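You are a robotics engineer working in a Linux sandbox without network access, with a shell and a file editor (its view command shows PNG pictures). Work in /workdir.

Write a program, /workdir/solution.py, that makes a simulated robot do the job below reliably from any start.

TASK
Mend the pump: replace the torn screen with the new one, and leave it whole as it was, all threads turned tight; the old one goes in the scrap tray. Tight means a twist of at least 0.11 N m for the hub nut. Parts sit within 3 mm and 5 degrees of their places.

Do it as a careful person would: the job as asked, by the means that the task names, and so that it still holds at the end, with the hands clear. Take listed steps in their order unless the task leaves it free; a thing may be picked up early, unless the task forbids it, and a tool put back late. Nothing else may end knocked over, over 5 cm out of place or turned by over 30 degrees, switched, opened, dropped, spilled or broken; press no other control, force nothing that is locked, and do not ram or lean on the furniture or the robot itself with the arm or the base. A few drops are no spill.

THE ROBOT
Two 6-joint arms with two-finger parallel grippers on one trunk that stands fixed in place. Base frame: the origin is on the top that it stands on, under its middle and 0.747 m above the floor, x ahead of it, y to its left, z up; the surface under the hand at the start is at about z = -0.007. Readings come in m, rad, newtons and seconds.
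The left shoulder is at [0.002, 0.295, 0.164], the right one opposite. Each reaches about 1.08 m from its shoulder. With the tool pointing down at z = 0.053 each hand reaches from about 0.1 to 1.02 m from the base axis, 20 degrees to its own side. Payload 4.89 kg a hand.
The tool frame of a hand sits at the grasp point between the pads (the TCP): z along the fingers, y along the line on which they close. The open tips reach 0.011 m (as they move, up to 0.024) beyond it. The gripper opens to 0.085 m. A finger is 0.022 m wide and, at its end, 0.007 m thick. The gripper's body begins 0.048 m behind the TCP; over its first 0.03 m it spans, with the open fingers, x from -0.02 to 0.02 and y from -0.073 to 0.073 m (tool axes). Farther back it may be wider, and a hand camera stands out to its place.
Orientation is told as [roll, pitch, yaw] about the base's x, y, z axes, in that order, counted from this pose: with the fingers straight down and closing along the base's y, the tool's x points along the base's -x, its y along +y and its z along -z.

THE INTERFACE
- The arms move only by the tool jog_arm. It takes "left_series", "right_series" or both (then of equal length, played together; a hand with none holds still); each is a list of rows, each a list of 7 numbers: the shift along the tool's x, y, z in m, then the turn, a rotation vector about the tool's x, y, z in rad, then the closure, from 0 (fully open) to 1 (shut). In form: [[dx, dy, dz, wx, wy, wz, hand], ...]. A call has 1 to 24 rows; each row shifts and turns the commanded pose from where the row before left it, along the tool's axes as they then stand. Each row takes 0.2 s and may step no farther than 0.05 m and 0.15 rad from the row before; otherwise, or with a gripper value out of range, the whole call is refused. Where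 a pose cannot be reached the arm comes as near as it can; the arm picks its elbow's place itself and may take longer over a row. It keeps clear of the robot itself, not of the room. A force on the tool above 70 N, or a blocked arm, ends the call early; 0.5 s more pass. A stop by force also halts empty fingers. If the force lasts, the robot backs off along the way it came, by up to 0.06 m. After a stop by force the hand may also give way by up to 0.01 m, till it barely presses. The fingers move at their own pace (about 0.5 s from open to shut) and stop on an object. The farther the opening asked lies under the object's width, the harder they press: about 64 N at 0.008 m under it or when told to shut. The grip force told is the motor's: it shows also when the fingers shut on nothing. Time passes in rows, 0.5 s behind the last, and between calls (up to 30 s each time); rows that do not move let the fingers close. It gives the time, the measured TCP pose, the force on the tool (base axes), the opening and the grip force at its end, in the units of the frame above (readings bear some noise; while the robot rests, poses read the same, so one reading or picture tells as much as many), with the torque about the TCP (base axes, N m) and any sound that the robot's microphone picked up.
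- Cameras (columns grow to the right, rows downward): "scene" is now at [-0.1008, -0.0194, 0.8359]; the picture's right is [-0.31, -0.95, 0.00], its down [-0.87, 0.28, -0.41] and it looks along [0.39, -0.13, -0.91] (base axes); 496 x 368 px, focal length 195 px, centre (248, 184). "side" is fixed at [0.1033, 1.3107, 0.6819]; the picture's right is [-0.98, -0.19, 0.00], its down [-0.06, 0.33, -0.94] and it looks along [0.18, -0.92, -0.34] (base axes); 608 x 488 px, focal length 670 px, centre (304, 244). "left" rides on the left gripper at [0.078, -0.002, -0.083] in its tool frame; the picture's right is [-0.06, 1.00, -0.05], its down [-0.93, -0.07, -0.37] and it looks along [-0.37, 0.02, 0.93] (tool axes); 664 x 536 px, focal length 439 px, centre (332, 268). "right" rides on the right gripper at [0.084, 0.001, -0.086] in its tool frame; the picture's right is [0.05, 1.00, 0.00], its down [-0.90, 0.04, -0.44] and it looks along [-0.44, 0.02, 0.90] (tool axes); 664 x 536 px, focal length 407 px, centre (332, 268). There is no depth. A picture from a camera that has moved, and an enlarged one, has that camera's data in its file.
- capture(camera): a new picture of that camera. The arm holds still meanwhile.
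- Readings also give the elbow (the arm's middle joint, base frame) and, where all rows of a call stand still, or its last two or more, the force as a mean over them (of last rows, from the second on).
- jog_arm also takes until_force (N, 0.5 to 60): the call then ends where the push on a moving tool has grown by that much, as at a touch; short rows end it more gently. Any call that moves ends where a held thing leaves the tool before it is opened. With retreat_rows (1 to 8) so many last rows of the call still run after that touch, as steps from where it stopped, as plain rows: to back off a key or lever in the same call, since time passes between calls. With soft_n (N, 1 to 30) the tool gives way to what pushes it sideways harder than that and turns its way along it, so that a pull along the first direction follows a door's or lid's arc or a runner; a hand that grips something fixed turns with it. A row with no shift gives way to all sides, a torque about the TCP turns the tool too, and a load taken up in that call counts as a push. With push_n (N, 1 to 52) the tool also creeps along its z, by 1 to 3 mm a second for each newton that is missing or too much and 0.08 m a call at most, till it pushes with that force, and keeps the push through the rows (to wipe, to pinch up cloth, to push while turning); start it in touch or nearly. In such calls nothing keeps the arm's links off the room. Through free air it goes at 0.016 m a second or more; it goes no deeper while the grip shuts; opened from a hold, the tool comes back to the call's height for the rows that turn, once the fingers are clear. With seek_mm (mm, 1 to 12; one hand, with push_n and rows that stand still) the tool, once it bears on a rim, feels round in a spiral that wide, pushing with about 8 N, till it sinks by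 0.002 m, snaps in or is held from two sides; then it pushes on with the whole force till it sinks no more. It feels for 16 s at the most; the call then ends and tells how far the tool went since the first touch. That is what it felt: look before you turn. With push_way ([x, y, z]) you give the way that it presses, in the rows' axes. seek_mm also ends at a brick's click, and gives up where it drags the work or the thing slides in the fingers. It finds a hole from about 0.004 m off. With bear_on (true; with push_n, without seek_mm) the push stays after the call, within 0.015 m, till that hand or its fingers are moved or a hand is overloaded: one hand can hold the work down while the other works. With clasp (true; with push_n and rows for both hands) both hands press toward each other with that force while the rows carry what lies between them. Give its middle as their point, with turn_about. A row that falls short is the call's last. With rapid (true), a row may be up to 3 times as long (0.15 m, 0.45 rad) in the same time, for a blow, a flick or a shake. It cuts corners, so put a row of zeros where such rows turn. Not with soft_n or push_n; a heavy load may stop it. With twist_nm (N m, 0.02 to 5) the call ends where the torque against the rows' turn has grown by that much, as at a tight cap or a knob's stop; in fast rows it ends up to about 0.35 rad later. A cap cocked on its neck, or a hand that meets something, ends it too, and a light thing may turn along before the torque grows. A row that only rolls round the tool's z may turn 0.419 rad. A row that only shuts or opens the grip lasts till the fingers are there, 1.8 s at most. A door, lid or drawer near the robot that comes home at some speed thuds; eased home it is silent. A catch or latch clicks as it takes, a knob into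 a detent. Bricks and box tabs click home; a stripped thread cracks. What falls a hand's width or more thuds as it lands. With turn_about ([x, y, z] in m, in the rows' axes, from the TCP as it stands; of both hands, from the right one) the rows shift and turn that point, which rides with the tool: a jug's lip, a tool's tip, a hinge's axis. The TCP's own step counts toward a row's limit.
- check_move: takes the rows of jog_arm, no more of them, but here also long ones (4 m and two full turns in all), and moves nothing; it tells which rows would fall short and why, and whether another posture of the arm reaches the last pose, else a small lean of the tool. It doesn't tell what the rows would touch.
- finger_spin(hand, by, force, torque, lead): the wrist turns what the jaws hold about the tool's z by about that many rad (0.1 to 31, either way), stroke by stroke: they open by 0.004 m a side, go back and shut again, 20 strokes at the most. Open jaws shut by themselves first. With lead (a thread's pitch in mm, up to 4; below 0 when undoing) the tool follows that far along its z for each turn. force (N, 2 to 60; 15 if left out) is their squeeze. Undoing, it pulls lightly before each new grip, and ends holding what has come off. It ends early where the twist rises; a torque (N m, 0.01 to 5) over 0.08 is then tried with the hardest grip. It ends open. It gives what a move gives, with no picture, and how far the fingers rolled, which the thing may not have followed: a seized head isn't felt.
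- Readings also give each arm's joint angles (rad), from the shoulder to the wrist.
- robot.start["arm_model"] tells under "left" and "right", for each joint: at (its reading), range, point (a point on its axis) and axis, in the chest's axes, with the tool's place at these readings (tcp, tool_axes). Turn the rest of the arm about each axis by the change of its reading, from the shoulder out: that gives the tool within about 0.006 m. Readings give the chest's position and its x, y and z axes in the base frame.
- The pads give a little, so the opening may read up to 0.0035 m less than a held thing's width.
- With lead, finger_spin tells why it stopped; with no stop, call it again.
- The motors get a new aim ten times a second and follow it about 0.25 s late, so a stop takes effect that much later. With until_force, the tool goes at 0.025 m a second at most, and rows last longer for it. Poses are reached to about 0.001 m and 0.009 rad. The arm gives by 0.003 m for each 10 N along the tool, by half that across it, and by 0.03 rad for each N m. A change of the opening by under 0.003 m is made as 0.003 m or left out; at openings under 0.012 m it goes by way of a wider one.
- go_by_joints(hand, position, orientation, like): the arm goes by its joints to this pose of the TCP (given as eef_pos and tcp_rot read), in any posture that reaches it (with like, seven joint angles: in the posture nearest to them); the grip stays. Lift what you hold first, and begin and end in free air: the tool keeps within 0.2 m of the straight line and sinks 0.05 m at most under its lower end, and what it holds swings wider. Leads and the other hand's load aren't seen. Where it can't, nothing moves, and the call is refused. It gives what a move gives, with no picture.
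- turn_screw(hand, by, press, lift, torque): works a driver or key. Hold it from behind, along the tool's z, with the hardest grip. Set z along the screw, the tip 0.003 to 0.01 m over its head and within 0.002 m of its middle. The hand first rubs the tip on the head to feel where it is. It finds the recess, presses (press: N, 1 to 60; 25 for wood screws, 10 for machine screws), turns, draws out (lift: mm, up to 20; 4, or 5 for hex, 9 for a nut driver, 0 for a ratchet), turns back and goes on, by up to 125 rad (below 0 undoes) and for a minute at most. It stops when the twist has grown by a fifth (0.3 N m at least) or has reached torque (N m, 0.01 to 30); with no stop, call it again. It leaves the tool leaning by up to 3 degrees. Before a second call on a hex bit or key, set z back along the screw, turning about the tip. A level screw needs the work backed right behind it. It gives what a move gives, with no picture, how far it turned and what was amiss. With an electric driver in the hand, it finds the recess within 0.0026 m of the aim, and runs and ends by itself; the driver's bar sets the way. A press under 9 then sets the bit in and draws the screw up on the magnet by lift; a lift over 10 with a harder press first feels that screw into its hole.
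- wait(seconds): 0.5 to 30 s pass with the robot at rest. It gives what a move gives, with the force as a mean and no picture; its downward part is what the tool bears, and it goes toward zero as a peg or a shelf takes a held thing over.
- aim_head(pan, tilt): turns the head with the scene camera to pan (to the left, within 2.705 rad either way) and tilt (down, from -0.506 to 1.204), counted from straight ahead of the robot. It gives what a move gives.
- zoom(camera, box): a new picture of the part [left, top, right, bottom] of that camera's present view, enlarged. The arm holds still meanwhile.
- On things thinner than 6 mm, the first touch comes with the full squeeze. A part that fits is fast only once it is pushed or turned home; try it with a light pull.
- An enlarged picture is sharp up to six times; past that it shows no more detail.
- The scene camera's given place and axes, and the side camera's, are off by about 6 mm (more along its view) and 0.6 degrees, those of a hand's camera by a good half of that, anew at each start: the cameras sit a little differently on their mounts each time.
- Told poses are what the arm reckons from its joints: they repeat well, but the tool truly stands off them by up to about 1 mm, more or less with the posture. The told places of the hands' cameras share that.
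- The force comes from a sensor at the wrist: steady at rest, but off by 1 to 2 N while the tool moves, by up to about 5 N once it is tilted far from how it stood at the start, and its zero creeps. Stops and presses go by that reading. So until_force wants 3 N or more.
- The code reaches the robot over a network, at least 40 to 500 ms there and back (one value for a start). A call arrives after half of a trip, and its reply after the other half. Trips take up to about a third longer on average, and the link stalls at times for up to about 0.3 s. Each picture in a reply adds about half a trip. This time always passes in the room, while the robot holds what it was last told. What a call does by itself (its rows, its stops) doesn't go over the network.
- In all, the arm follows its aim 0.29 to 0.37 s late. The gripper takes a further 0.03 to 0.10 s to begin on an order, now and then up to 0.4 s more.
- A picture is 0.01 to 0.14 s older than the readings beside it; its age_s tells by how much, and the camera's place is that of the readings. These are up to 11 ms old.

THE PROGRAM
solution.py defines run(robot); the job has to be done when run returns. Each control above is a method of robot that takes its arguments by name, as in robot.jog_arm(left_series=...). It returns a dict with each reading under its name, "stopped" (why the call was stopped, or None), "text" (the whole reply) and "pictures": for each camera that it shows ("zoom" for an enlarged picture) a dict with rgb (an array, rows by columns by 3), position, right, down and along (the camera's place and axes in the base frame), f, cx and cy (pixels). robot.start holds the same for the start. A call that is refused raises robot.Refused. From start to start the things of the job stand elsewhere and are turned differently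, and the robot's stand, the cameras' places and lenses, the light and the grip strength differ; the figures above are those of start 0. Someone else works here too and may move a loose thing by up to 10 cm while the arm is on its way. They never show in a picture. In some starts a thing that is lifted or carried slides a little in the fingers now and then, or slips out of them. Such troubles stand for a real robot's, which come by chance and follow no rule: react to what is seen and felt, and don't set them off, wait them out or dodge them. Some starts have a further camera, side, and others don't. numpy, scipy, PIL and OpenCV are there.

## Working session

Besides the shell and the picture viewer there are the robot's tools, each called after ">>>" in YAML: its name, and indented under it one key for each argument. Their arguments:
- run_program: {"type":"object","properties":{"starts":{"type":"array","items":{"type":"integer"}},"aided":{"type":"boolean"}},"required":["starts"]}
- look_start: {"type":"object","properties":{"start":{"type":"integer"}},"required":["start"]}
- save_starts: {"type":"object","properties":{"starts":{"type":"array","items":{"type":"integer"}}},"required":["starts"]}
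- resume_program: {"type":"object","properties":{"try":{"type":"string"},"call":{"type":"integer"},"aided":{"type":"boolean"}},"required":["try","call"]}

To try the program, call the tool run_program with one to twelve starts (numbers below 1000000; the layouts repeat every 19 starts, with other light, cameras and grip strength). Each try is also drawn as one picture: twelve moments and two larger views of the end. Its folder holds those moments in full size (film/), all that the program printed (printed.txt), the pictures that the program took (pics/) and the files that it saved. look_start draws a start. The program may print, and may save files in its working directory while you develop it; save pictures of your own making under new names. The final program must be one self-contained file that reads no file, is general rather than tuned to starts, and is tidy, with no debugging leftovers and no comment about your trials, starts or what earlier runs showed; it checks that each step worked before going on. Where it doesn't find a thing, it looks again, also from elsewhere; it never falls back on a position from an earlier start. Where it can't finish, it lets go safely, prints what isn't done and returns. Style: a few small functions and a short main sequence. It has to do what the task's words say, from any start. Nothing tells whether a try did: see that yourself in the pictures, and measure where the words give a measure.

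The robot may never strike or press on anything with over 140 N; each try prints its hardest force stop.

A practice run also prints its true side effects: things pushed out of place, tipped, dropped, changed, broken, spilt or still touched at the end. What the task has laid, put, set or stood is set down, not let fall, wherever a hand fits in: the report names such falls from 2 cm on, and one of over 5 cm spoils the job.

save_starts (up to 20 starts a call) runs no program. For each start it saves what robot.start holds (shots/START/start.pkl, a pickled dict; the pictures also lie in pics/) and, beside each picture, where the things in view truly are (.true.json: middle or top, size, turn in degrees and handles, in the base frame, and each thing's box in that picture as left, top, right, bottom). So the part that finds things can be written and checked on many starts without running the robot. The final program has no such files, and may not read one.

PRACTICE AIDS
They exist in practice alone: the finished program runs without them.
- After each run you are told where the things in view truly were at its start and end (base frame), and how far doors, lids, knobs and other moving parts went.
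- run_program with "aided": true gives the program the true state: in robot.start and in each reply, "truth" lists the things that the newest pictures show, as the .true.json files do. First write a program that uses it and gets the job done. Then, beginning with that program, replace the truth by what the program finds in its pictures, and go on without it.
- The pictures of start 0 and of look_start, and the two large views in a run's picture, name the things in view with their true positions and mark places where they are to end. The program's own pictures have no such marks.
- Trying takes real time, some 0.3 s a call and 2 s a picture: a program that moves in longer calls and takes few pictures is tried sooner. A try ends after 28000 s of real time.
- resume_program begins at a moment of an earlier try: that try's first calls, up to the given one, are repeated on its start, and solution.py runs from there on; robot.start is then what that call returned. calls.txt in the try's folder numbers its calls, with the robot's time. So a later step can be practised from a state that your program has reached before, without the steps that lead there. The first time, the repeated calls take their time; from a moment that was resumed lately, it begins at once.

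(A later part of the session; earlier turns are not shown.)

```bash
cd /workdir && wc -l dev/main.py && sed -n 1,480p dev/main.py
```

```text
920 dev/main.py
"""Mend the pump: strip it, scrap the torn screen, fit the new one and build the pump up again.

Places on the bench are complex numbers x + iy. The hands are steered by their fingertips.
"""
from contextlib import suppress
from dataclasses import dataclass

import cv2
import numpy as np
from scipy import ndimage, signal
from scipy.spatial.transform import Rotation

TIP = 0.0238        # reach of the nearly shut fingertips beyond the TCP
WRIST = 0.27        # from the fingertips back to the wrist
LEAN = 0.55         # a hand that leans this much lets the spindle pass beside its palm
RIGHTING = 1.05     # leaning this much tips a part that lay on its side back onto its foot
TRAVEL = 0.31       # fingertip height for crossing the bench
PUMP_TOP = 0.165    # nominal height of the whole pump
SPINDLE_TOP = 0.154
TRAY_SIDE, TRAY_FLOOR = 0.185, 0.004
PITCH = 0.0012      # of the nut's thread
STROKE = 1.5 * np.pi
TIGHT = 0.2         # N m, with a margin over the 0.11 asked for
CELL = 0.01
GRID = np.arange(-0.1, 0.9, CELL)[:, None] + 1j * np.arange(-0.9, 0.9, CELL)


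class Trouble(Exception):
    """A step did not work."""


@dataclass(eq=False)
class Part:
    name: str
    colour: str
    folds: int          # rotational symmetry where the part's turn matters, else 0
    seat: float         # height of its foot in the built pump
    width: float        # of the hub that is gripped
    grip: float         # fingertip height over its foot
    reach: float        # its greatest radius
    circles: np.ndarray  # radius and height of its round edges; the colour lies inside the first
    xy: complex = 0
    z: float = 0
    turn: float = 0     # a yaw at which the hand grips it squarely
    home: float = 0     # its turn in the pump as found
    laid: bool = False  # it was laid down with the hand at that yaw
    toppled: complex = 0  # the way that its top points if it lies on its side
    hand: object = None

    def __post_init__(self):
        self.radius, self.height = self.circles[0]
        self.lean = LEAN if self.radius > 0.05 else 0

    def squared(self, yaw, turn):
        """Of the yaws that look alike to this turn, the one nearest to the given yaw."""
        return yaw + wrap(turn - yaw, 2 * np.pi / self.folds) if self.folds else yaw


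def pump_parts(scale):
    """The parts at the given multiple of their nominal size."""
    screen = (0.058, 0.031, 0.007, 0.0635), [(0.0635, 0.005), (0.016, 0.017), (0.0073, 0.017)]
    table = [
        ('cap', 'yellow', 0, (0.145, 0.0206, 0.002, 0.011),
         [(0.0104, 0.013), (0.0104, 0), (0.006, 0.02)]),
        ('nut', 'red', 8, (0.1275, 0.0297, 0.0035, 0.016),
         [(0.0153, 0.0145), (0.0153, 0), (0.004, 0.0145)]),
        ('spray arm', 'white', 2, (0.108, 0.043, 0.003, 0.128),
         [(0.0216, 0.019), (0.0216, 0), (0.0072, 0.019)]),
        ('ring', 'brass', 0, (0.0947, 0.029, 0.0025, 0.015),
         [(0.015, 0.0132), (0.015, 0), (0.0073, 0.0132)]),
        ('guard', 'blue', 8, (0.0755, 0.034, 0.008, 0.0655),
         [(0.0649, 0.006), (0.0176, 0.019), (0.0594, 0.006)]),
        ('torn screen', 'any', 0, *screen),
        ('new screen', 'white', 0, *screen),
        ('housing', 'any', 0, (0, 0.03, 0, 0.0703), [(0.0703, 0.07), (0.0647, 0.07)])]
    return {name: Part(name, colour, folds, *np.multiply(sizes, scale), np.multiply(circles, scale))
            for name, colour, folds, sizes, circles in table}


def wrap(angle, period=2 * np.pi):
    return (angle + period / 2) % period - period / 2


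# ---------------------------------------------------------------- pictures

def project(pic, xy, z):
    """Columns and rows at which a picture shows these places."""
    rays = np.stack([xy.real, xy.imag, np.full(xy.shape, z)], -1) - pic['position']
    depth = np.maximum(rays @ pic['along'], 1e-3) / pic['f']
    return ((pic['cx'] + rays @ pic['right'] / depth).astype('f4'),
            (pic['cy'] + rays @ pic['down'] / depth).astype('f4'))


def sight_lines(pic, columns, rows):
    """Directions in which these pixels look."""
    rays = np.stack([columns - pic['cx'], rows - pic['cy'], 0 * rows + pic['f']], -1)
    return rays @ [pic['right'], pic['down'], pic['along']]


def from_above(pic, xy, z):
    """The picture redrawn on a level grid of places."""
    return cv2.remap(pic['rgb'], *project(pic, xy, z), cv2.INTER_LINEAR)


def square(cells):
    ticks = np.arange(-cells, cells + 1)
    return ticks[:, None] + 1j * ticks


def coloured(rgb, colour):
    hue, sat, val = cv2.split(cv2.cvtColor(cv2.blur(rgb, (3, 3)), cv2.COLOR_RGB2HSV))
    yellow = (hue >= 10) & (hue <= 40) & (sat > 95)
    return {'yellow': yellow,
            'brass': yellow | (val > 215) & (sat <= 95),
            'red': ((hue <= 13) | (hue >= 165)) & (sat > 70),
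            'orange': ((hue <= 15) | (hue >= 170)) & (sat > 110),
            'blue': (hue >= 85) & (hue <= 125) & (sat > 45),
            'white': (sat < 110) & (val > 90),
            'any': val > 0}[colour] & (val > 30)


def circle_votes(view, radius):
    """For each cell away from the border, the share of a circle round it that lies on an edge."""
    blur = max(1.0, 0.012 * radius)
    tone = cv2.GaussianBlur(np.log(view.astype('f4') + 30), (0, 0), blur)
    along, across = np.gradient(tone, axis=(0, 1))
    edges = ((along + 1j * across) ** 2).sum(-1)
    edges /= abs(edges) + (0.05 / blur) ** 2
    round_ = square(int(radius) + 5)
    weight = np.exp(-((abs(round_) - radius) / blur) ** 2)
    kernel = weight * np.exp(-2j * np.angle(round_)) / weight.sum()
    return signal.fftconvolve(edges, kernel, 'valid').real


def match(pic, part, near, z, span):
    """Score (0 to 1) and place of what looks most like the part standing at height z."""
    cell = (pic['position'][2] - z) / pic['f']
    cells = int(span / cell)
    radii = part.circles[:, 0] / cell
    views = [from_above(pic, near + cell * square(cells + int(radius) + 5), z + height)
             for radius, height in zip(radii, part.circles[:, 1])]
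    votes = np.mean([circle_votes(*pair) for pair in zip(views, radii)], 0)
    band = abs(abs(square(int(radii[0]) + 5)) - radii[0] + 0.003 / cell) < 0.7
    share = signal.fftconvolve(coloured(views[0], part.colour), band / band.sum(), 'valid')
    votes *= np.clip(2 * share, 0, 1)
    places = near + cell * square(cells)
    weight = np.maximum(votes - 0.85 * votes.max(), 0) + 1e-12
    weight[abs(places - places.flat[votes.argmax()]) > 5 * cell] = 0
    return votes.max(), np.average(places, weights=weight)


def silhouettes(pic, part):
    """For each patch of a small part's colour: misfit, place, and the way of its top if it lies on its side."""
    ways = np.exp(2j * np.pi * np.arange(48) / 48)
    radii, heights = part.circles.T[..., None]
    along = (heights - heights.max() / 2 + 1j * radii * ways.real).ravel() * ways[:, None]
    patches = coloured(pic['rgb'], part.colour).astype('u1')
    for outline in cv2.findContours(patches, cv2.RETR_EXTERNAL, cv2.CHAIN_APPROX_SIMPLE)[0]:
        if cv2.contourArea(outline) > 60:
            rays = sight_lines(pic, *outline[:, 0].T)
            slant = (rays[:, 0] + 1j * rays[:, 1]) / -rays[:, 2]
            seen = complex(*pic['position'][:2]) + slant * (pic['position'][2] - part.z - part.radius)
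            shapes = np.vstack([(radii * ways + slant.mean() * (heights - part.radius)).ravel(),
                                along + slant.mean() * (radii * ways.imag).ravel()])
            gaps = (seen[:, None] / ways).real.max(0) - (shapes[..., None] / ways).real.max(1)
            places = 2 * (gaps * ways).mean(1)
            gaps -= (places[:, None] / ways).real
            misfits = gaps.std(1) + 0.3 * abs(gaps.mean(1))
            best = misfits.argmin()
            yield misfits[best], places[best], np.r_[0, ways][best]


def blade_turn(pic, arm):
    """Direction of the spray arm: the turn at which its tapered outline is brightest inside."""
    turns = np.linspace(0, np.pi, 720, endpoint=False)
    side = arm.reach * np.linspace(0.25 + 0.12j, 0.9 + 0.08j, 40)
    tones = []
    for edge in (side - 0.0025j, side + 0.0025j):
        outline = np.r_[edge, -edge, edge.conj(), -edge.conj()] * np.exp(1j * turns[:, None])
        tones.append(from_above(pic, arm.xy + outline, arm.z + 0.75 * arm.height).min(-1).astype(int))
    contrast = np.clip(tones[0] - tones[1], -60, 60).mean(1)
    return np.angle(np.maximum(contrast - 0.7 * contrast.max(), 0) @ np.exp(2j * turns)) / 2


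def grip_turn(pic, part):
    """A hand yaw that lies along the spray arm, or square to the flats of an eight-sided hub."""
    if part.folds == 2:
        return blade_turn(pic, part)
    outer = min(1.3 * part.reach, 0.05)
    round_ = square(100) * outer / 100
    view = from_above(pic, part.xy + round_, part.z + 0.75 * part.height)
    shape = coloured(view, part.colour) & (abs(round_) < outer) & (abs(round_) > outer / 2)
    return (np.angle(np.exp(8j * np.angle(round_[shape])).sum()) + np.pi) / 8


def match_tray(pic, z):
    """Error in size and place of what looks most like the scrap tray."""
    places = 0.3 + 0.002 * square(350)
    shape = coloured(from_above(pic, places, z + 0.02), 'orange').astype('u1')
    found = [(1.0, 0j)]
    for outline in cv2.findContours(shape, cv2.RETR_EXTERNAL, cv2.CHAIN_APPROX_SIMPLE)[0]:
        (column, row), sides, _ = cv2.minAreaRect(outline)
        sides = 0.002 * np.array([*sides, cv2.contourArea(cv2.convexHull(outline)) ** 0.5])
        found.append((abs(sides - TRAY_SIDE).max(), places[0, 0] + 0.002 * (row + 1j * column)))
    return min(found, key=lambda tray: tray[0])


def bare_bench(pic):
    """Cells of GRID that a picture shows as empty bench: the wide, smooth area of dull grey."""
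    rows, columns = np.indices(pic['rgb'].shape[:2])
    rays = sight_lines(pic, columns, rows) @ pic['tool']
    past_fingers = rays[..., 0] > -0.6 * rays[..., 2]
    pixels = project(pic, GRID, 0)
    seen = cv2.remap(past_fingers.astype('u1'), *pixels, cv2.INTER_NEAREST) > 0
    middle = seen & (abs(GRID.real - 0.3) < 0.15) & (abs(GRID.imag) < 0.45)
    tone = np.log(cv2.GaussianBlur(pic['rgb'], (0, 0), 2).astype('f4') + 20)
    tones = cv2.remap(tone, *pixels, cv2.INTER_NEAREST)[middle]
    tone -= np.median(tones[tones[:, 0] <= np.percentile(tones[:, 0], 75)], 0)
    smooth = np.hypot(*np.gradient(tone, axis=(0, 1))).max(-1) < 0.03
    grey = (np.ptp(tone, axis=-1) < 0.2) & (abs(tone.mean(-1) - 0.1) < 0.8)
    areas, _ = ndimage.label(ndimage.minimum_filter(smooth & grey, 9) & past_fingers)
    areas = cv2.remap(areas.astype('f4'), *pixels, cv2.INTER_NEAREST).astype(int)
    sizes = np.bincount(areas[middle], minlength=areas.max() + 1)
    return (areas > 0) & (sizes[areas] > 100)


# ---------------------------------------------------------------- one arm

def tool_axes(pose):
    return Rotation.from_euler('xyz', pose[3:]).as_matrix() @ np.diag([-1.0, 1, -1])


def tip_to_tcp(pose):
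    lean, yaw = pose[4:]
    rise = 0.0115 * np.sin(lean)
    return np.array([rise * np.cos(yaw), rise * np.sin(yaw), TIP * np.cos(lean) + rise])


class Hand:
    """An arm with its camera. A pose is the lowest fingertip's x, y, z, then roll, lean and yaw."""

    def __init__(self, robot, side):
        self.robot, self.side, self.reply = robot, side, robot.start
        self.base = complex(*robot.start['arm_model'][side]['point'][0][:2])
        self.sign = np.sign(self.base.imag)
        self.closure, self.heard, self.resting, self.load = 0.0, '', False, None
        self.camera_error, self.blocked = np.zeros(3), []
        self.aim = self.goal = self.pose()

    def read(self, name):
        return np.array(self.reply[f'{self.side}_{name}'])

    def pose(self):
        pose = np.r_[self.read('eef_pos'), self.read('tcp_rot')]
        heading = -self.sign * self.read('joint angles')[0]
        pose[5] = heading + wrap(pose[5] - heading)
        pose[:3] -= tip_to_tcp(pose)
        return pose

    def heading(self, wrist):
        """Direction of the arm's plane with the wrist over this place."""
        reach = np.maximum(abs(wrist - self.base), 0.134)
        return np.angle(wrist - self.base) + self.sign * np.arcsin(0.133 / reach)

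    def shunned(self, xy, yaw):
        """A high cost for poses like those that the hand has failed to get to."""
        return sum(1e4 * (abs(xy - complex(*pose[:2])) < 0.04) * (abs(yaw - pose[5]) < 0.3) for pose in self.blocked)

    def jog(self, rows, **limits):
        """Play rows of shifts and turns. True if one of the given limits ended them."""
        for first in range(0, len(rows), 24):
            series = [[*map(float, row), self.closure] for row in rows[first:first + 24]]
            self.reply = self.robot.jog_arm(**{f'{self.side}_series': series}, **limits)
            text, stop = self.reply['text'], self.reply['stopped']
            self.heard += ''.join(line for line in text.splitlines() if line.startswith('heard'))
            if stop and limits and 'held thing' not in stop:
                return True
            if stop or 'out of reach' in text:
                self.aim = self.pose()
                if not stop:
                    self.blocked.append(self.goal)
                raise Trouble(stop or f'the {self.side} hand cannot reach its goal')
        return False

    def rows_to(self, goal, step, turn):
        """Rows that lead to a pose, on an arc round the arm's base."""
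        change = goal - self.aim
        start, end = (complex(*pose[:2]) - self.base for pose in (self.aim, goal))
        sweep = np.log(end) - np.log(start)
        length = np.hypot(abs(sweep) * max(abs(start), abs(end)), change[2])
        if change[:5].any() or goal[4]:
            turn = min(turn, 0.14)
        count = int(max(length / step, np.linalg.norm(change[3:]) / turn)) + 1
        frames = []
        for share in np.linspace(0, 1, count + 1):
            pose, xy = self.aim + share * change, start * np.exp(share * sweep)
            frames.append((tip_to_tcp(pose) + [xy.real, xy.imag, pose[2]], tool_axes(pose)))
        return [np.r_[axes.T @ (there - here), Rotation.from_matrix(axes.T @ next_axes).as_rotvec()].round(9)
                for (here, axes), (there, next_axes) in zip(frames, frames[1:])]

    def go(self, xy=None, z=None, yaw=None, lean=None, step=0.044, turn=0.41, **limits):
        """Move to a pose; what is left out stays. True if one of the given limits ended the move."""
        wanted = ([None, None] if xy is None else [xy.real, xy.imag]) + [z, 0, lean, yaw]
        goal = np.array([old if new is None else new for old, new in zip(self.aim, wanted)])
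        self.goal, self.resting = goal, False
        stopped = self.jog(self.rows_to(goal, step, turn), **limits)
        self.aim = np.where(goal != self.aim, self.pose(), goal) if stopped else goal
        return stopped

    def feel(self, z, force=6):
        """Move gently up or down to z. True if something was in the way."""
        return self.go(z=z, step=0.005, until_force=force)

    def settle(self, xy, z, yaw, lean):
        """Go to a nearby pose in free air, and take up what the arm is short of it."""
        self.go(xy, z, yaw, lean)
        error = self.pose() - self.aim
        if abs(error[:3]).max() > 0.0006 or abs(error[3:]).max() > 0.009:
            self.aim = self.pose()
            self.go(xy, z, yaw, lean)

    def travel(self, xy, z, yaw, lean):
        """Go to a pose; if it is not close by, then over all that stands on the bench, and clear of the other arm."""
        here = complex(*self.aim[:2])
        if abs(xy - here) > 0.03 or abs(self.aim[4:] - [lean, yaw]).max() > 0.45:
            if self.aim[2] < TRAVEL:
                self.go(z=TRAVEL)
            halfway = (here + xy) / 2 - self.base
            if abs(xy - here) > 0.15 and abs(halfway) > 0.5:
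                self.go(self.base + 0.46 * halfway / abs(halfway), TRAVEL, yaw, lean)
            self.go(xy, max(z, TRAVEL), yaw, lean)
        if z < TRAVEL or abs(z - self.aim[2]) + abs(lean - self.aim[4]) > 0:
            self.settle(xy, z, yaw, lean)

    def grip(self, opening):
        """Open or shut the jaws, and tell the width that they came to."""
        closure = float(np.clip(1 - opening / 0.085, 0, 1))
        if closure != self.closure:
            self.closure = closure
            self.jog([np.zeros(6)])
        return self.read('width')

    def overlook(self):
        """Rise and tip the hand about its wrist for a picture of all that lies round the fingertips."""
        x, y, _, _, lean, yaw = self.aim
        self.travel(complex(x, y) + WRIST * np.sin(lean) / 2 * np.exp(1j * yaw), TRAVEL + 0.04, yaw, lean / 2)
        self.grip(0.085)
        return self.look()

    def twist(self, end, pace, slack):
        """Turn clockwise up to a yaw; once the twist rises, push and inch on. True when it stays tight."""
        while self.aim[5] > end:
            felt = self.go(yaw=max(self.aim[5] - 23 * pace, end), turn=pace, twist_nm=0.07)
            if felt or self.read('torque')[2] > slack + 0.06:
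                self.go(z=self.pose()[2] - 0.003)
                for _ in range(70):
                    self.go(yaw=self.aim[5] - 0.008)
                    if self.read('torque')[2] > slack + TIGHT:
                        return True
        return False

    def ease(self):
        """Squeeze a held thing no harder than carrying it needs."""
        if self.read('grasp_force') > 60:
            self.grip(self.read('width') - 0.008 * 55 / self.read('grasp_force'))

    def holds(self, part):
        return self.load is part and self.read('width') > 0.085 * (1 - self.closure) + 0.002

    def look(self):
        pic = dict(self.robot.capture(camera=self.side)['pictures'][self.side])
        pic['tool'] = tool_axes(self.pose())
        pic['position'] = pic['position'] + pic['tool'] @ self.camera_error
        return pic


# ---------------------------------------------------------------- the bench

class Bench:
    """What is known of the work place, and the steps of the job."""

    def __init__(self, robot):
        self.hands = [Hand(robot, 'left'), Hand(robot, 'right')]
        self.z, self.scale, self.pump, self.tray = 0.0, 1.0, None, None
        self.parts, self.stack, self.pictures, self.free = {}, [], [], None

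    def resting_place(self, hand):
        """Where an idle hand waits; its shoulder then stays turned away from a pump that stands close."""
        close = self.pump is not None and abs(self.pump - hand.base) < 0.3
        return 0.44 + 1j * hand.sign * (0.17 if close else 0.27)

    def rest(self, hand):
        if not hand.resting:
            hand.travel(self.resting_place(hand), 0.5, 0, 0.1)
            hand.resting = True

    def other(self, hand):
        return self.hands[self.hands[0] is hand]

    def survey(self, shift=0.0):
        """Take pictures of the whole bench from above."""
        self.pictures = []
        for hand in sorted(self.hands, key=lambda hand: hand.aim[2]):
            self.rest(hand)
        for hand in self.hands:
            for x, y, lean in ((0.44, 0.27, 0.1), (0.4, 0.28, 0.5), (0.38, 0.08, 0.5), (0.33, 0.1, 0)):
                hand.go(x + shift + 1j * hand.sign * y, 0.5, 0, lean)
                self.pictures.append(hand.look())
            self.rest(hand)
        return self.pictures

    def best_match(self, pictures, part, near, z, span):
        return max((match(pic, part, near, z, span) for pic in pictures), key=lambda found: found[0])

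    def find_work(self):
        """Find the pump by its guard, the tray and the empty parts of the bench."""
        for shift in (0, -0.07, -0.12):
            self.survey(shift)
            score = 0
            for scale in np.arange(0.9, 1.22, 0.035):
                guard = pump_parts(scale)['guard']
                found = self.best_match(self.pictures, guard, 0.35, guard.seat, 0.3)
                if found[0] > score:
                    (score, pump), self.scale = found, scale
            error, self.tray = min((match_tray(pic, 0) for pic in self.pictures), key=lambda tray: tray[0])
            if score > 0.2 and error < 0.03:
                self.pump = pump
                self.hands.sort(key=lambda hand: abs(pump - hand.base))
                self.free = np.any([bare_bench(pic) for pic in self.pictures], 0)
                return
        raise Trouble('the pump or the tray is not to be seen')

    def calibrate(self, hand):
        """Find the pump's axis and the error in the camera's told place from three views of the cap."""
        self.rest(self.other(hand))
        cap, bearing = pump_parts(self.scale)['cap'], np.angle(self.pump - hand.base)
        over = self.z + PUMP_TOP * self.scale + 0.04
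        hand.grip(0.07)
        hand.travel(self.pump, over, bearing - 1.4, 0)
        rows, seen = [], []
        for swing, aside in ((-1.4, 0.01j), (0, -0.05j), (1.4, 0.01j)):
            hand.go(self.pump - hand.sign * aside * np.exp(1j * (bearing + swing)), over, bearing + swing)
            pic = hand.look()
            score, xy = match(pic, cap, self.pump, self.z + cap.seat, 0.04)
            if score < 0.2:
                raise Trouble('the cap is not to be seen')
            ray = [xy.real, xy.imag, self.z + cap.seat + 0.01] - pic['position']
            rows.append(np.c_[np.eye(2), -np.c_[np.eye(2), -ray[:2] / ray[2]] @ pic['tool']])
            seen += [xy.real, xy.imag]
        solution = np.linalg.lstsq(np.vstack(rows), seen, rcond=None)[0]
        self.pump = complex(*solution[:2])
        hand.camera_error += solution[2:]

    def touch(self, hand, xy, z, yaw, opening=0):
        """Feel for the height of a surface that lies at about z."""
        hand.travel(xy, z + 0.03, yaw, 0)
        hand.grip(opening)
        if not hand.go(z=z - 0.03, step=0.003, until_force=4):
            raise Trouble('nothing was felt where a surface should be')
        height = hand.aim[2]
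        hand.go(z=height + 0.03, step=0.015)
        return height

    def take_stock(self):
        """Note where the parts are, by the present measures."""
        near = self.hands[0]
        self.parts = pump_parts(self.scale)
        new, arm = self.parts['new screen'], self.parts['spray arm']
        self.stack = [part for part in reversed(self.parts.values()) if part is not new]
        for part in self.stack:
            part.xy, part.z, part.hand = self.pump, self.z + part.seat, near
        if not self.search(new, self.pictures) and not self.search(new, self.survey(-0.07)):
            raise Trouble('the new screen is not to be seen')
        self.free |= abs(GRID - new.xy) < new.reach + 0.015
        for part, place in ((new, new.xy), (self.parts['torn screen'], self.tray)):
            part.hand = max(self.hands, key=lambda hand: hand.sign * (place - self.pump).imag)
        near.travel(self.pump, self.above(arm) + 0.025, self.open_side(), LEAN)
        arm.home = arm.turn = grip_turn(near.look(), arm)

    def measure(self):
```

```bash
cd /workdir && sed -n 480,925p dev/main.py
```

```text
    def measure(self):
        """Feel how high the bench and the pump are, and true both cameras."""
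        near, far = self.hands
        self.calibrate(near)
        top = self.touch(near, self.pump, PUMP_TOP * self.scale, near.aim[5])
        self.take_stock()
        _, xy, yaw = self.spare_place(near, self.parts['cap'], 0)
        self.z = self.touch(near, xy, 0, yaw)
        self.scale = (top - self.z) / PUMP_TOP
        self.calibrate(far)
        self.calibrate(near)
        self.take_stock()

    def open_side(self):
        """The direction from the pump in which a leaning hand is clear of both arms."""
        return -1.13 * self.hands[0].sign

    def search(self, part, pictures, near=0.3, span=0.65):
        """Note where pictures show a part, and if it has toppled. False if they do not show it."""
        score, xy = self.best_match(pictures, part, near, part.z, span)
        fits = [(0.0011, xy, 0)] if score > 0.3 else []
        if part not in self.stack:
            if part.reach < 0.03:
                fits += [fit for pic in pictures for fit in silhouettes(pic, part)
                         if abs(GRID[self.free] - fit[1]).min() < 0.02]
            others = np.array([other.xy for other in self.parts.values() if other is not part])
            fits = [fit for fit in fits if fit[0] < 0.0012 and abs(others - fit[1]).min() > 0.015]
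        if fits:
            _, part.xy, part.toppled = min(fits, key=lambda fit: fit[0])
            part.laid = False
        return bool(fits)

    # ------------------------------------------------------------ room to work in

    def crowding(self, blocked, discs):
        """How much the given discs (place, radius) lack of a safe gap to the blocked cells."""
        gaps = (ndimage.distance_transform_edt(~blocked) - ndimage.distance_transform_edt(blocked) + blocked) * CELL
        total = 0
        for xy, radius in discs:
            cell = (xy - GRID[0, 0]) / CELL
            gap = ndimage.map_coordinates(gaps, [cell.real, cell.imag], order=1) - radius
            total = total + np.exp(-gap / 0.015)
        return total

    def arm_crowding(self, hand, xy, yaw, lean):
        """How near the hand and the wrist come to tall things and to the limits of their reach."""
        tall = ndimage.binary_opening(~self.free, np.ones((3, 3)))
        low = [(self.tray, 0.15), (self.parts['new screen'].xy, 0.1)]
        for place, radius in low + [(each.base, 0.16) for each in self.hands]:
            tall &= abs(GRID - place) > radius
        idle = self.resting_place(self.other(hand))
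        tall |= (abs(GRID) < 0.11) | (abs(GRID - self.pump) < 0.12)
        tall |= hand.sign * (GRID - idle).imag < 0.1
        way = np.exp(1j * yaw)
        wrist, camera = xy + WRIST * np.sin(lean) * way, xy + 0.135 * np.sin(lean - 0.63) * way
        ahead = np.exp(1j * hand.heading(wrist))
        discs = [(xy + 0.04j * way, 0.025), (xy - 0.04j * way, 0.025), (camera, 0.03), (wrist, 0.05),
                 (wrist - 0.1 * ahead, 0.05), (wrist + (0.133j * hand.sign - 0.1) * ahead, 0.05)]
        reach, past_shoulder = abs(wrist - hand.base), ((xy - hand.base) / ahead).real
        return (self.crowding(tall, discs) + np.exp((0.305 - reach) / 0.003) + np.exp((reach - 0.7) / 0.05)
                + np.exp((0.16 - past_shoulder) / 0.015) + np.exp((abs(yaw - hand.heading(wrist)) - 2.4) / 0.1)
                + 0.1 * abs(yaw - np.angle(xy - hand.base)) + hand.shunned(xy, yaw))

    def spare_place(self, hand, part, lean):
        """Crowding, place and hand yaw of the roomiest empty spot for laying a part on the bench."""
        taken = ~self.free | (abs(GRID - hand.base) < 0.15) | (abs(GRID - self.tray) < 0.1)
        for other in self.parts.values():
            if other is not part:
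                along = (GRID - other.xy) * np.exp(-1j * other.turn)
                taken |= (abs(along) < other.reach + 0.005) & (abs(along.imag) < other.radius + 0.005)
        xy = GRID[~taken & (GRID.real > 0.1)][:, None] + np.zeros(9)
        yaw = np.angle(xy - hand.base) + np.linspace(-1.4, 1.4, 9)
        way = np.exp(1j * yaw)
        body = [(xy + share * (part.reach - part.radius) * way, part.radius) for share in np.linspace(-1, 1, 7)]
        jaws = [(xy + back * way, part.width / 2 + 0.025) for back in ([0, 0.07, 0.14] if lean == RIGHTING else [0])]
        cost = (self.crowding(taken, body) / 3 + self.crowding(taken, jaws)
                + self.arm_crowding(hand, xy, yaw, lean) + 0.3 * abs(xy - self.pump))
        arm = self.parts['spray arm']
        ends = self.pump + np.array([1, -1]) * arm.reach * np.exp(1j * arm.home)
        if part.seat > arm.seat and abs(ends - hand.base).min() < 0.235:
            cost += 100 * (hand.sign * hand.heading(xy) > 0)    # the shoulder would brush the spray arm
        return cost.min(), xy.flat[cost.argmin()], yaw.flat[cost.argmin()]

    def stance(self, hand, part, xy, least_lean=0):
        """The yaw and lean with which to grip a part at a place."""
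        lean, on_pump = max(least_lean, part.lean), abs(xy - self.pump) < 0.03
        best = self.open_side() if on_pump and lean else np.angle(xy - hand.base)
        yaws, leans = np.meshgrid(part.squared(best + np.linspace(-1.8, 1.8, 21), part.turn), [lean, LEAN])
        if on_pump:
            cost = abs(yaws - best) + hand.shunned(xy, yaws)
        else:
            cost = self.arm_crowding(hand, xy, yaws, leans) + part.laid * abs(yaws - part.turn)
        choice = (cost + 5 * leans).argmin()
        return yaws.flat[choice], leans.flat[choice]

    # ------------------------------------------------------------ taking and placing

    def above(self, part):
        """A height at which the fingers are clear of a part, and of the spindle that it sits on."""
        return self.z + PUMP_TOP * self.scale + 0.015 if part in self.stack else part.z + 0.05

    def relocate(self, hand, part):
        """Find a part that has fallen or been moved: first round the hand, then all over the bench."""
        if not (self.search(part, [hand.overlook()], part.xy, 0.17) or self.search(part, self.survey())):
            raise Trouble(f'the {part.name} is not to be seen')

    def stand_up(self, part):
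        """Look straight down on a small part; if it does lie on its side, put it back on its foot."""
        hand = part.hand
        hand.travel(part.xy, part.z + 0.08, *self.stance(hand, part, part.xy, LEAN))
        hand.grip(0.085)
        if not self.search(part, [hand.look()], part.xy, 0.03):
            self.relocate(hand, part)
        if part.toppled:
            ahead = hand.heading(part.xy)
            hand.travel(part.xy, self.above(part), ahead + np.clip(wrap(np.angle(-part.toppled) - ahead), -2.9, 2.9), 0)
            self.close_on(part)
            self.lift(part)
            self.lay_aside(part)

    def sight(self, hand, part):
        """Bring the open hand over a part and measure where it is and how it is turned."""
        self.rest(self.other(hand))
        if part in self.stack:
            part.xy = self.pump
        for _ in range(6):
            if part.toppled:
                self.stand_up(part)
            expected = part.xy
            hand.travel(expected, self.above(part) + part.radius, *self.stance(hand, part, expected))
            hand.grip(part.width + 0.03)
            pic = hand.look()
            score, found = match(pic, part, expected, part.z, 0.025)
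            if score > 0.3:
                part.xy = found
            else:
                self.relocate(hand, part)
            if part in self.stack:
                self.pump = part.xy
            if score > 0.3 and abs(found - expected) < 0.006:
                part.turn = part.squared(part.turn, part.folds and grip_turn(pic, part))
                return
        raise Trouble(f'the {part.name} cannot be made out')

    def close_on(self, part):
        hand = part.hand
        hand.grip(part.width + 0.016)
        if hand.feel(part.z + part.grip) and hand.aim[2] > part.z + part.grip + 0.003:
            hand.blocked.append(hand.aim)
            raise Trouble(f'something is in the way of gripping the {part.name}')
        if abs(hand.grip(0) - part.width) > 0.0035:
            hand.grip(part.width + 0.03)
            raise Trouble(f'the jaws did not shut on the {part.name}')
        hand.load = part

    def grasp(self, part):
        self.sight(part.hand, part)
        part.hand.travel(part.xy, self.above(part), *self.stance(part.hand, part, part.xy))
        self.close_on(part)

    def lift(self, part):
        """Raise a gripped part; if it is on the pump, then slowly until it is off the spindle."""
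        hand = part.hand
        hand.ease()
        if part in self.stack:
            if hand.feel(max(self.z + SPINDLE_TOP * self.scale + part.grip + 0.008, hand.aim[2]), 10):
                hand.feel(part.z + part.grip)
                raise Trouble(f'the {part.name} sticks on the spindle')
            self.stack.remove(part)
        hand.go(z=TRAVEL, step=0.025)

    def let_go(self, part):
        part.hand.grip(part.width + 0.016)
        part.hand.load = None
        part.hand.go(z=max(part.hand.aim[2], self.above(part)), step=0.025)

    def set_down(self, part, xy, z, yaw, lean):
        hand = part.hand
        hand.travel(xy, z + part.grip + 0.045, yaw, lean)
        if not hand.feel(z + part.grip - 0.008, 5) or hand.aim[2] > z + part.grip + 0.012:
            hand.blocked.append(hand.aim)
            raise Trouble(f'the {part.name} found no level place to lie')
        part.xy, part.z, part.turn, part.laid = xy, z, yaw, True
        self.let_go(part)

    def lay_aside(self, part):
        """Set a held part on its foot on an empty spot of the bench."""
        lean = RIGHTING if part.toppled else part.hand.aim[4]
        _, xy, yaw = self.spare_place(part.hand, part, lean)
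        self.set_down(part, xy, self.z, yaw, lean)
        part.toppled = 0

    def check_hold(self, part):
        x, y, z = part.hand.pose()[:3]
        score, xy = match(part.hand.look(), part, complex(x, y), z - part.grip, 0.02)
        if score > 0.25 and abs(xy - complex(x, y)) > 0.003:
            raise Trouble(f'the {part.name} has slid in the fingers')

    def thread_on(self, part, proud):
        """Lower a held part over the spindle until it bears, at most so far proud of its seat."""
        hand, part.turn = part.hand, part.home
        yaw, lean = self.stance(hand, part, self.pump, hand.aim[4])
        hand.travel(self.pump, self.z + SPINDLE_TOP * self.scale + part.grip + 0.02, yaw, lean)
        self.check_hold(part)
        seated = self.z + part.seat + part.grip
        for _ in range(7):
            level = hand.aim[2]
            hand.feel(seated - 0.006)
            if hand.aim[2] < seated + proud:
                part.xy, part.z = self.pump, max(hand.aim[2], seated) - part.grip
                self.stack.append(part)
                return
            if hand.aim[2] > level - 0.0015:
                down = tool_axes(hand.aim).T @ [0, 0, -1]
                hand.jog([np.zeros(6)] * 2, push_n=8, seek_mm=6, push_way=down.tolist())
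                hand.aim[:3] = hand.pose()[:3]
        raise Trouble(f'the {part.name} does not go down the spindle')

    def find_fallen(self, part):
        """See whether a part that has slipped out has dropped onto the spindle or lies on the bench."""
        hand = part.hand
        part.xy, part.z = complex(*hand.aim[:2]), self.z + part.seat
        if abs(part.xy - self.pump) < 0.05 and match(hand.overlook(), part, self.pump, part.z, 0.01)[0] > 0.3:
            self.stack.append(part)
        else:
            part.z = self.z
            self.relocate(hand, part)

    def recover(self, part):
        """After a failed step: put the part down if it is still held, else find where it fell."""
        hand = part.hand
        if hand.holds(part) and part not in self.stack:
            hand.go(z=TRAVEL, step=0.01)
            self.lay_aside(part)
        elif hand.load is part:
            self.let_go(part)
            if part not in self.stack:
                self.find_fallen(part)

    def persist(self, step, name):
        """Do a step with a part, trying again if it fails."""
        part = self.parts[name]
        for _ in range(6):
            try:
                self.recover(part)
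                return step(part)
            except Trouble as trouble:
                print(f'{name}: {trouble}')
        self.recover(part)
        raise Trouble(f'every try with the {name} failed')

    # ------------------------------------------------------------ steps of the job

    def choose_hand(self, part):
        """Give a part to the hand that has more room to lay it down."""
        crowding = [self.spare_place(hand, part, part.lean)[0] for hand in self.hands]
        if min(crowding) > 30:
            raise Trouble(f'there is no room on the bench for the {part.name}')
        part.hand = self.hands[int(crowding[0] > crowding[1] + 0.5)]

    def take_off(self, part):
        if part in self.stack:
            self.choose_hand(part)
        self.grasp(part)
        if part.name == 'guard' and part in self.stack:
            part.home = part.turn
        self.lift(part)
        self.lay_aside(part)

    def pull_off(self, cap):
        """Pull the cap off while the other hand holds the pump down."""
        if cap not in self.stack:
            return self.take_off(cap)
        hand, helper = self.hands
        side = self.open_side()
        self.grasp(cap)
        slack = hand.read('contact_force')[2]
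        spot = self.pump + 0.063 * self.scale * np.exp(
            1j * (side + wrap(self.parts['spray arm'].turn - side, np.pi / 2)))
        beside, over = spot + 0.1 * np.exp(1j * side), self.z + self.parts['nut'].seat + 0.015
        helper.grip(0)
        helper.travel(beside, over, side, 0.8)
        try:
            helper.go(spot, step=0.02)
            if not helper.feel(self.z + self.parts['guard'].seat, 5):
                raise Trouble('the pump was not felt under the holding hand')
            pull = 0
            for _ in range(9):
                missing = min(pull + 25, 56) - helper.read('contact_force')[2]
                helper.go(z=helper.aim[2] - 0.00033 * missing, step=0.003)
                hand.go(z=hand.aim[2] + 0.003, step=0.002)
                pull = slack - hand.read('contact_force')[2]
                if pull < 3:
                    break
            else:
                hand.go(z=cap.z + cap.grip, step=0.003)
                raise Trouble('the cap does not come off')
        finally:
            helper.go(z=over, step=0.01)
            helper.go(beside)
            self.rest(helper)
        self.lift(cap)
        self.lay_aside(cap)

    def feel_nut(self, nut):
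        """Measure how high the nut stands on its thread."""
        self.sight(nut.hand, nut)
        nut.z = self.touch(nut.hand, self.pump, nut.z + nut.height, nut.hand.aim[5], 0.018) - nut.height

    def strokes(self, nut, way):
        """Grip the nut anew again and again, following its thread; yield the yaw at which each stroke ends."""
        hand = nut.hand
        end = hand.heading(self.pump) + way * STROKE / 2
        for _ in range(20):
            rise = PITCH * self.scale * (end - hand.aim[5]) / (2 * np.pi)
            nut.z = max(nut.z + rise, self.z + nut.seat)
            yield end
            hand.go(z=nut.z + nut.grip)
            hand.grip(nut.width + 0.011)
            hand.go(yaw=nut.squared(end - way * STROKE, hand.aim[5]))
            if abs(hand.grip(0) - nut.width) > 0.0035:
                raise Trouble('the jaws lost the nut')
        raise Trouble('the nut turns without end')

    def unscrew(self, nut):
        """Turn the nut back until a light pull lifts it. At first the hand pushes, so that the pump stays put."""
        if nut not in self.stack:
            return self.take_off(nut)
        self.choose_hand(nut)
        hand = nut.hand
        self.feel_nut(nut)
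        self.grasp(nut)
        slack = hand.read('contact_force')[2]
        hand.go(z=hand.aim[2] - 0.004)
        hand.go(yaw=hand.aim[5] + 0.9, turn=0.1)
        hand.go(z=nut.z + nut.grip)
        for end in self.strokes(nut, 1):
            hand.go(yaw=end)
            hand.go(z=hand.pose()[2] + 0.0025)
            if hand.read('contact_force')[2] > slack - 3 and not hand.feel(hand.aim[2] + 0.01):
                break
        self.lift(nut)
        self.lay_aside(nut)

    def scrap(self, part):
        hand = part.hand
        self.sight_tray(part)
        self.grasp(part)
        self.lift(part)
        self.set_down(part, self.tray, self.z + TRAY_FLOOR, *self.stance(hand, part, self.tray))
        self.sight(hand, part)
        self.sight_tray(part)
        if abs(part.xy - self.tray) > 0.035:
            raise Trouble(f'the {part.name} is not in the tray')

    def sight_tray(self, part):
        hand = part.hand
        self.rest(self.other(hand))
        hand.travel(self.tray, TRAVEL, *self.stance(hand, part, self.tray))
        error, tray = match_tray(hand.overlook(), self.z)
        if error > 0.015:
            error, tray = min((match_tray(pic, self.z) for pic in self.survey()), key=lambda tray: tray[0])
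        if error > 0.03:
            raise Trouble('the tray is not to be seen')
        self.tray = tray

    def fetch(self, part, proud):
        """Measure where the pump stands, then bring a part from the bench onto its spindle."""
        if part not in self.stack:
            self.sight(part.hand, self.stack[-1])
            self.grasp(part)
            self.lift(part)
            self.thread_on(part, proud)
            self.let_go(part)

    def refit(self, part):
        """Put a part back on the pump, turned as it was found."""
        hand = part.hand
        self.fetch(part, 0.007)
        for _ in range(4 if part.folds else 0):
            self.sight(hand, part)
            error = wrap(part.home - part.turn, 2 * np.pi / part.folds)
            if abs(error) < 0.03:
                return
            self.grasp(part)
            hand.go(yaw=hand.aim[5] + error, turn=0.05)
            self.let_go(part)

    def screw_on(self, nut):
        """Run the nut down its thread under a light push, twist it tight and feel that it is home."""
        hand = nut.hand
        self.fetch(nut, 0.017)
        self.feel_nut(nut)
        self.grasp(nut)
        seat, slack = self.z + nut.seat, hand.read('torque')[2]
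        for end in self.strokes(nut, -1):
            hand.go(z=hand.pose()[2] - 0.002)
            if hand.twist(end, 0.3 if nut.z > seat + 0.003 else 0.15, slack):
                break
        self.let_go(nut)
        self.feel_nut(nut)
        if nut.z > seat + 0.002:
            self.unscrew(nut)
            raise Trouble('the nut got tight before it was home')

    def press_on(self, cap):
        """Set the cap on the spindle and press on its top until it snaps home."""
        hand = cap.hand
        hand.heard = ''
        self.fetch(cap, 0.004)
        top = self.z + PUMP_TOP * self.scale
        height = self.touch(hand, self.pump, top, hand.aim[5])
        for force in (25, 40, 52):
            if 'snap' not in hand.heard:
                hand.go(z=height + 0.001, step=0.01)
                hand.jog([np.zeros(6)] * 10, push_n=force)
                hand.aim[2] = hand.pose()[2]
                hand.go(z=top + 0.03, step=0.01)
        if 'snap' not in hand.heard or self.touch(hand, self.pump, top, hand.aim[5]) > top + 0.002:
            raise Trouble('the cap does not snap home')


def run(robot):
    bench = Bench(robot)
    steps = [(bench.pull_off, 'cap'), (bench.unscrew, 'nut'), (bench.take_off, 'spray arm'),
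             (bench.take_off, 'ring'), (bench.take_off, 'guard'), (bench.scrap, 'torn screen'),
             (bench.refit, 'new screen'), (bench.refit, 'guard'), (bench.refit, 'ring'),
             (bench.refit, 'spray arm'), (bench.screw_on, 'nut'), (bench.press_on, 'cap')]
    try:
        bench.find_work()
        bench.measure()
        while steps:
            bench.persist(*steps[0])
            steps.pop(0)
        print('The pump is mended.')
    except (Trouble, robot.Refused) as trouble:
        undone = ', '.join(f'{step.__name__.replace("_", " ")} the {name}' for step, name in steps)
        print(f'Stopped because {trouble}. Not done: {undone}.')
    for hand in sorted(bench.hands, key=lambda hand: hand.resting):
        with suppress(Trouble, robot.Refused):
            bench.rest(hand)
```

```bash
cd /workdir && ls; ls dev; cat dev/mk.py; cat dev/s.sh; cat dev/p.sh; cat dev/ed.py; ls runs 2>/dev/null | tail -5
```

```text
dev
m.png
m2.png
m_scene0.png
m_scene1.png
pics
runs
shots
solution.py
start0
tab.py
armcases.pkl
ed.py
exp_reasm.py
harness.py
l.py
lib0.py
lib1.py
main.py
main_021.py
main_027.py
map0.py
mk.py
mont.py
p.sh
s.sh
t1.py
t_arm.py
t_arm2.py
top.py
v.py
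"""build solution.py: mk.py [RUN CALL NSTEPS [extra.py]]"""
import sys,pickle,re
src=open('/workdir/dev/main.py').read()+open('/workdir/dev/harness.py').read()
if len(sys.argv)>3:
    run,call,n=sys.argv[1],int(sys.argv[2]),int(sys.argv[3])
    log,states=pickle.load(open(f'/workdir/runs/{run}/log.pkl','rb'))
    k=sorted(states).index(call)
    steps=[(m[1],m[2]) for m in re.finditer(r"\(bench\.(\w+), '([\w ]+)'\)",src)][k:k+n]
    src+=f'''
def _run(robot):
    d,P,H,S=_pk.loads({states[call]!r}); _N[0]={call}
    robot.start=dict(robot.start,arm_model={{h['side']:{{'point':[[h['base'].real,h['base'].imag]]}} for h in H}})
    _T.update({{**{[l for l in log if l['n']<=call][-1]['truth']!r},**_T}}); _H0.append(_tr('housing'))
    b=Bench(robot); b.__dict__.update(d); by={{h.side:h for h in b.hands}}
    for h in H: by[h['side']].__dict__.update(h)
    b.hands=[by[h['side']] for h in H]; b.parts=pump_parts(b.scale)
    for n,p in P.items(): b.parts[n].__dict__.update(p,hand=by.get(p['hand']))
    b.stack=[b.parts[n] for n in S]
    _test(b)
def _test(b):
    for s,n in {steps!r}: b.persist(getattr(b,s),n)
'''
    for f in sys.argv[4:]: src+=open(f).read()
elif len(sys.argv)>1: src+=open(sys.argv[1]).read()
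open('/workdir/solution.py','w').write(src)
compile(src,'solution.py','exec')
#!/bin/bash
# summary of a run number
for d in $(ls -d runs/$1_start* | sort -t t -k3 -n); do echo "### $d"; grep -E '^[A-Za-z]|!!|thud|crack|STOP|out of reach' $d/printed.txt | grep -vE 'sank and bears|^END' | sed -e 's/, /,/g; s/stopped in row [0-9]* //; s/; the commanded pose is now the measured one//; s/approached as far as the arm can: row [0-9]*//' | cut -c1-${2:-190}; done
#!/bin/bash
# compact print: dev/p.sh RUN from to
grep -v '^\.\.\.' runs/$1/printed.txt | grep -v '^  set_down' | sed -e 's/ None pose/ /; s/, /,/g; s/stopped in row [0-9]* //; s/; the commanded pose is now the measured one//; s/span 0.025 //' | awk -v a=${2:-0} -v b=${3:-99999} '{for(i=1;i<=4;i++) if($i ~ /^[0-9]+$/){n=$i+0;break}} n>=a && n<=b' | cut -c1-${4:-220}
"""tiny editing helpers for dev/main.py"""
import re
class Ed:
    def __init__(s,f='/workdir/dev/main.py'): s.f=f; s.s=open(f).read()
    def rep(s,a,b,n=1):
        assert s.s.count(a)==n or (n==0 and a in s.s),(a,s.s.count(a)); s.s=s.s.replace(a,b)
    def func(s,name,new):
        m=re.search(r'^    def %s\(.*?(?=^    def |^    @|^    # ---|^def |^\n\n)'%name,s.s,re.S|re.M); assert m,name
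        s.s=s.s[:m.start()]+new.lstrip('\n')+('\n' if new and not s.s[m.end():].startswith('\n') else '')+s.s[m.end():]
    def top(s,name,new):
        m=re.search(r'^def %s\(.*?(?=^\n\n|\Z)'%name,s.s,re.S|re.M); assert m,name
        s.s=s.s[:m.start()]+new.lstrip('\n')+s.s[m.end():]
    def save(s): open(s.f,'w').write(s.s)
027_start41
027_start42
027_start43
028_start41
029_start43
```

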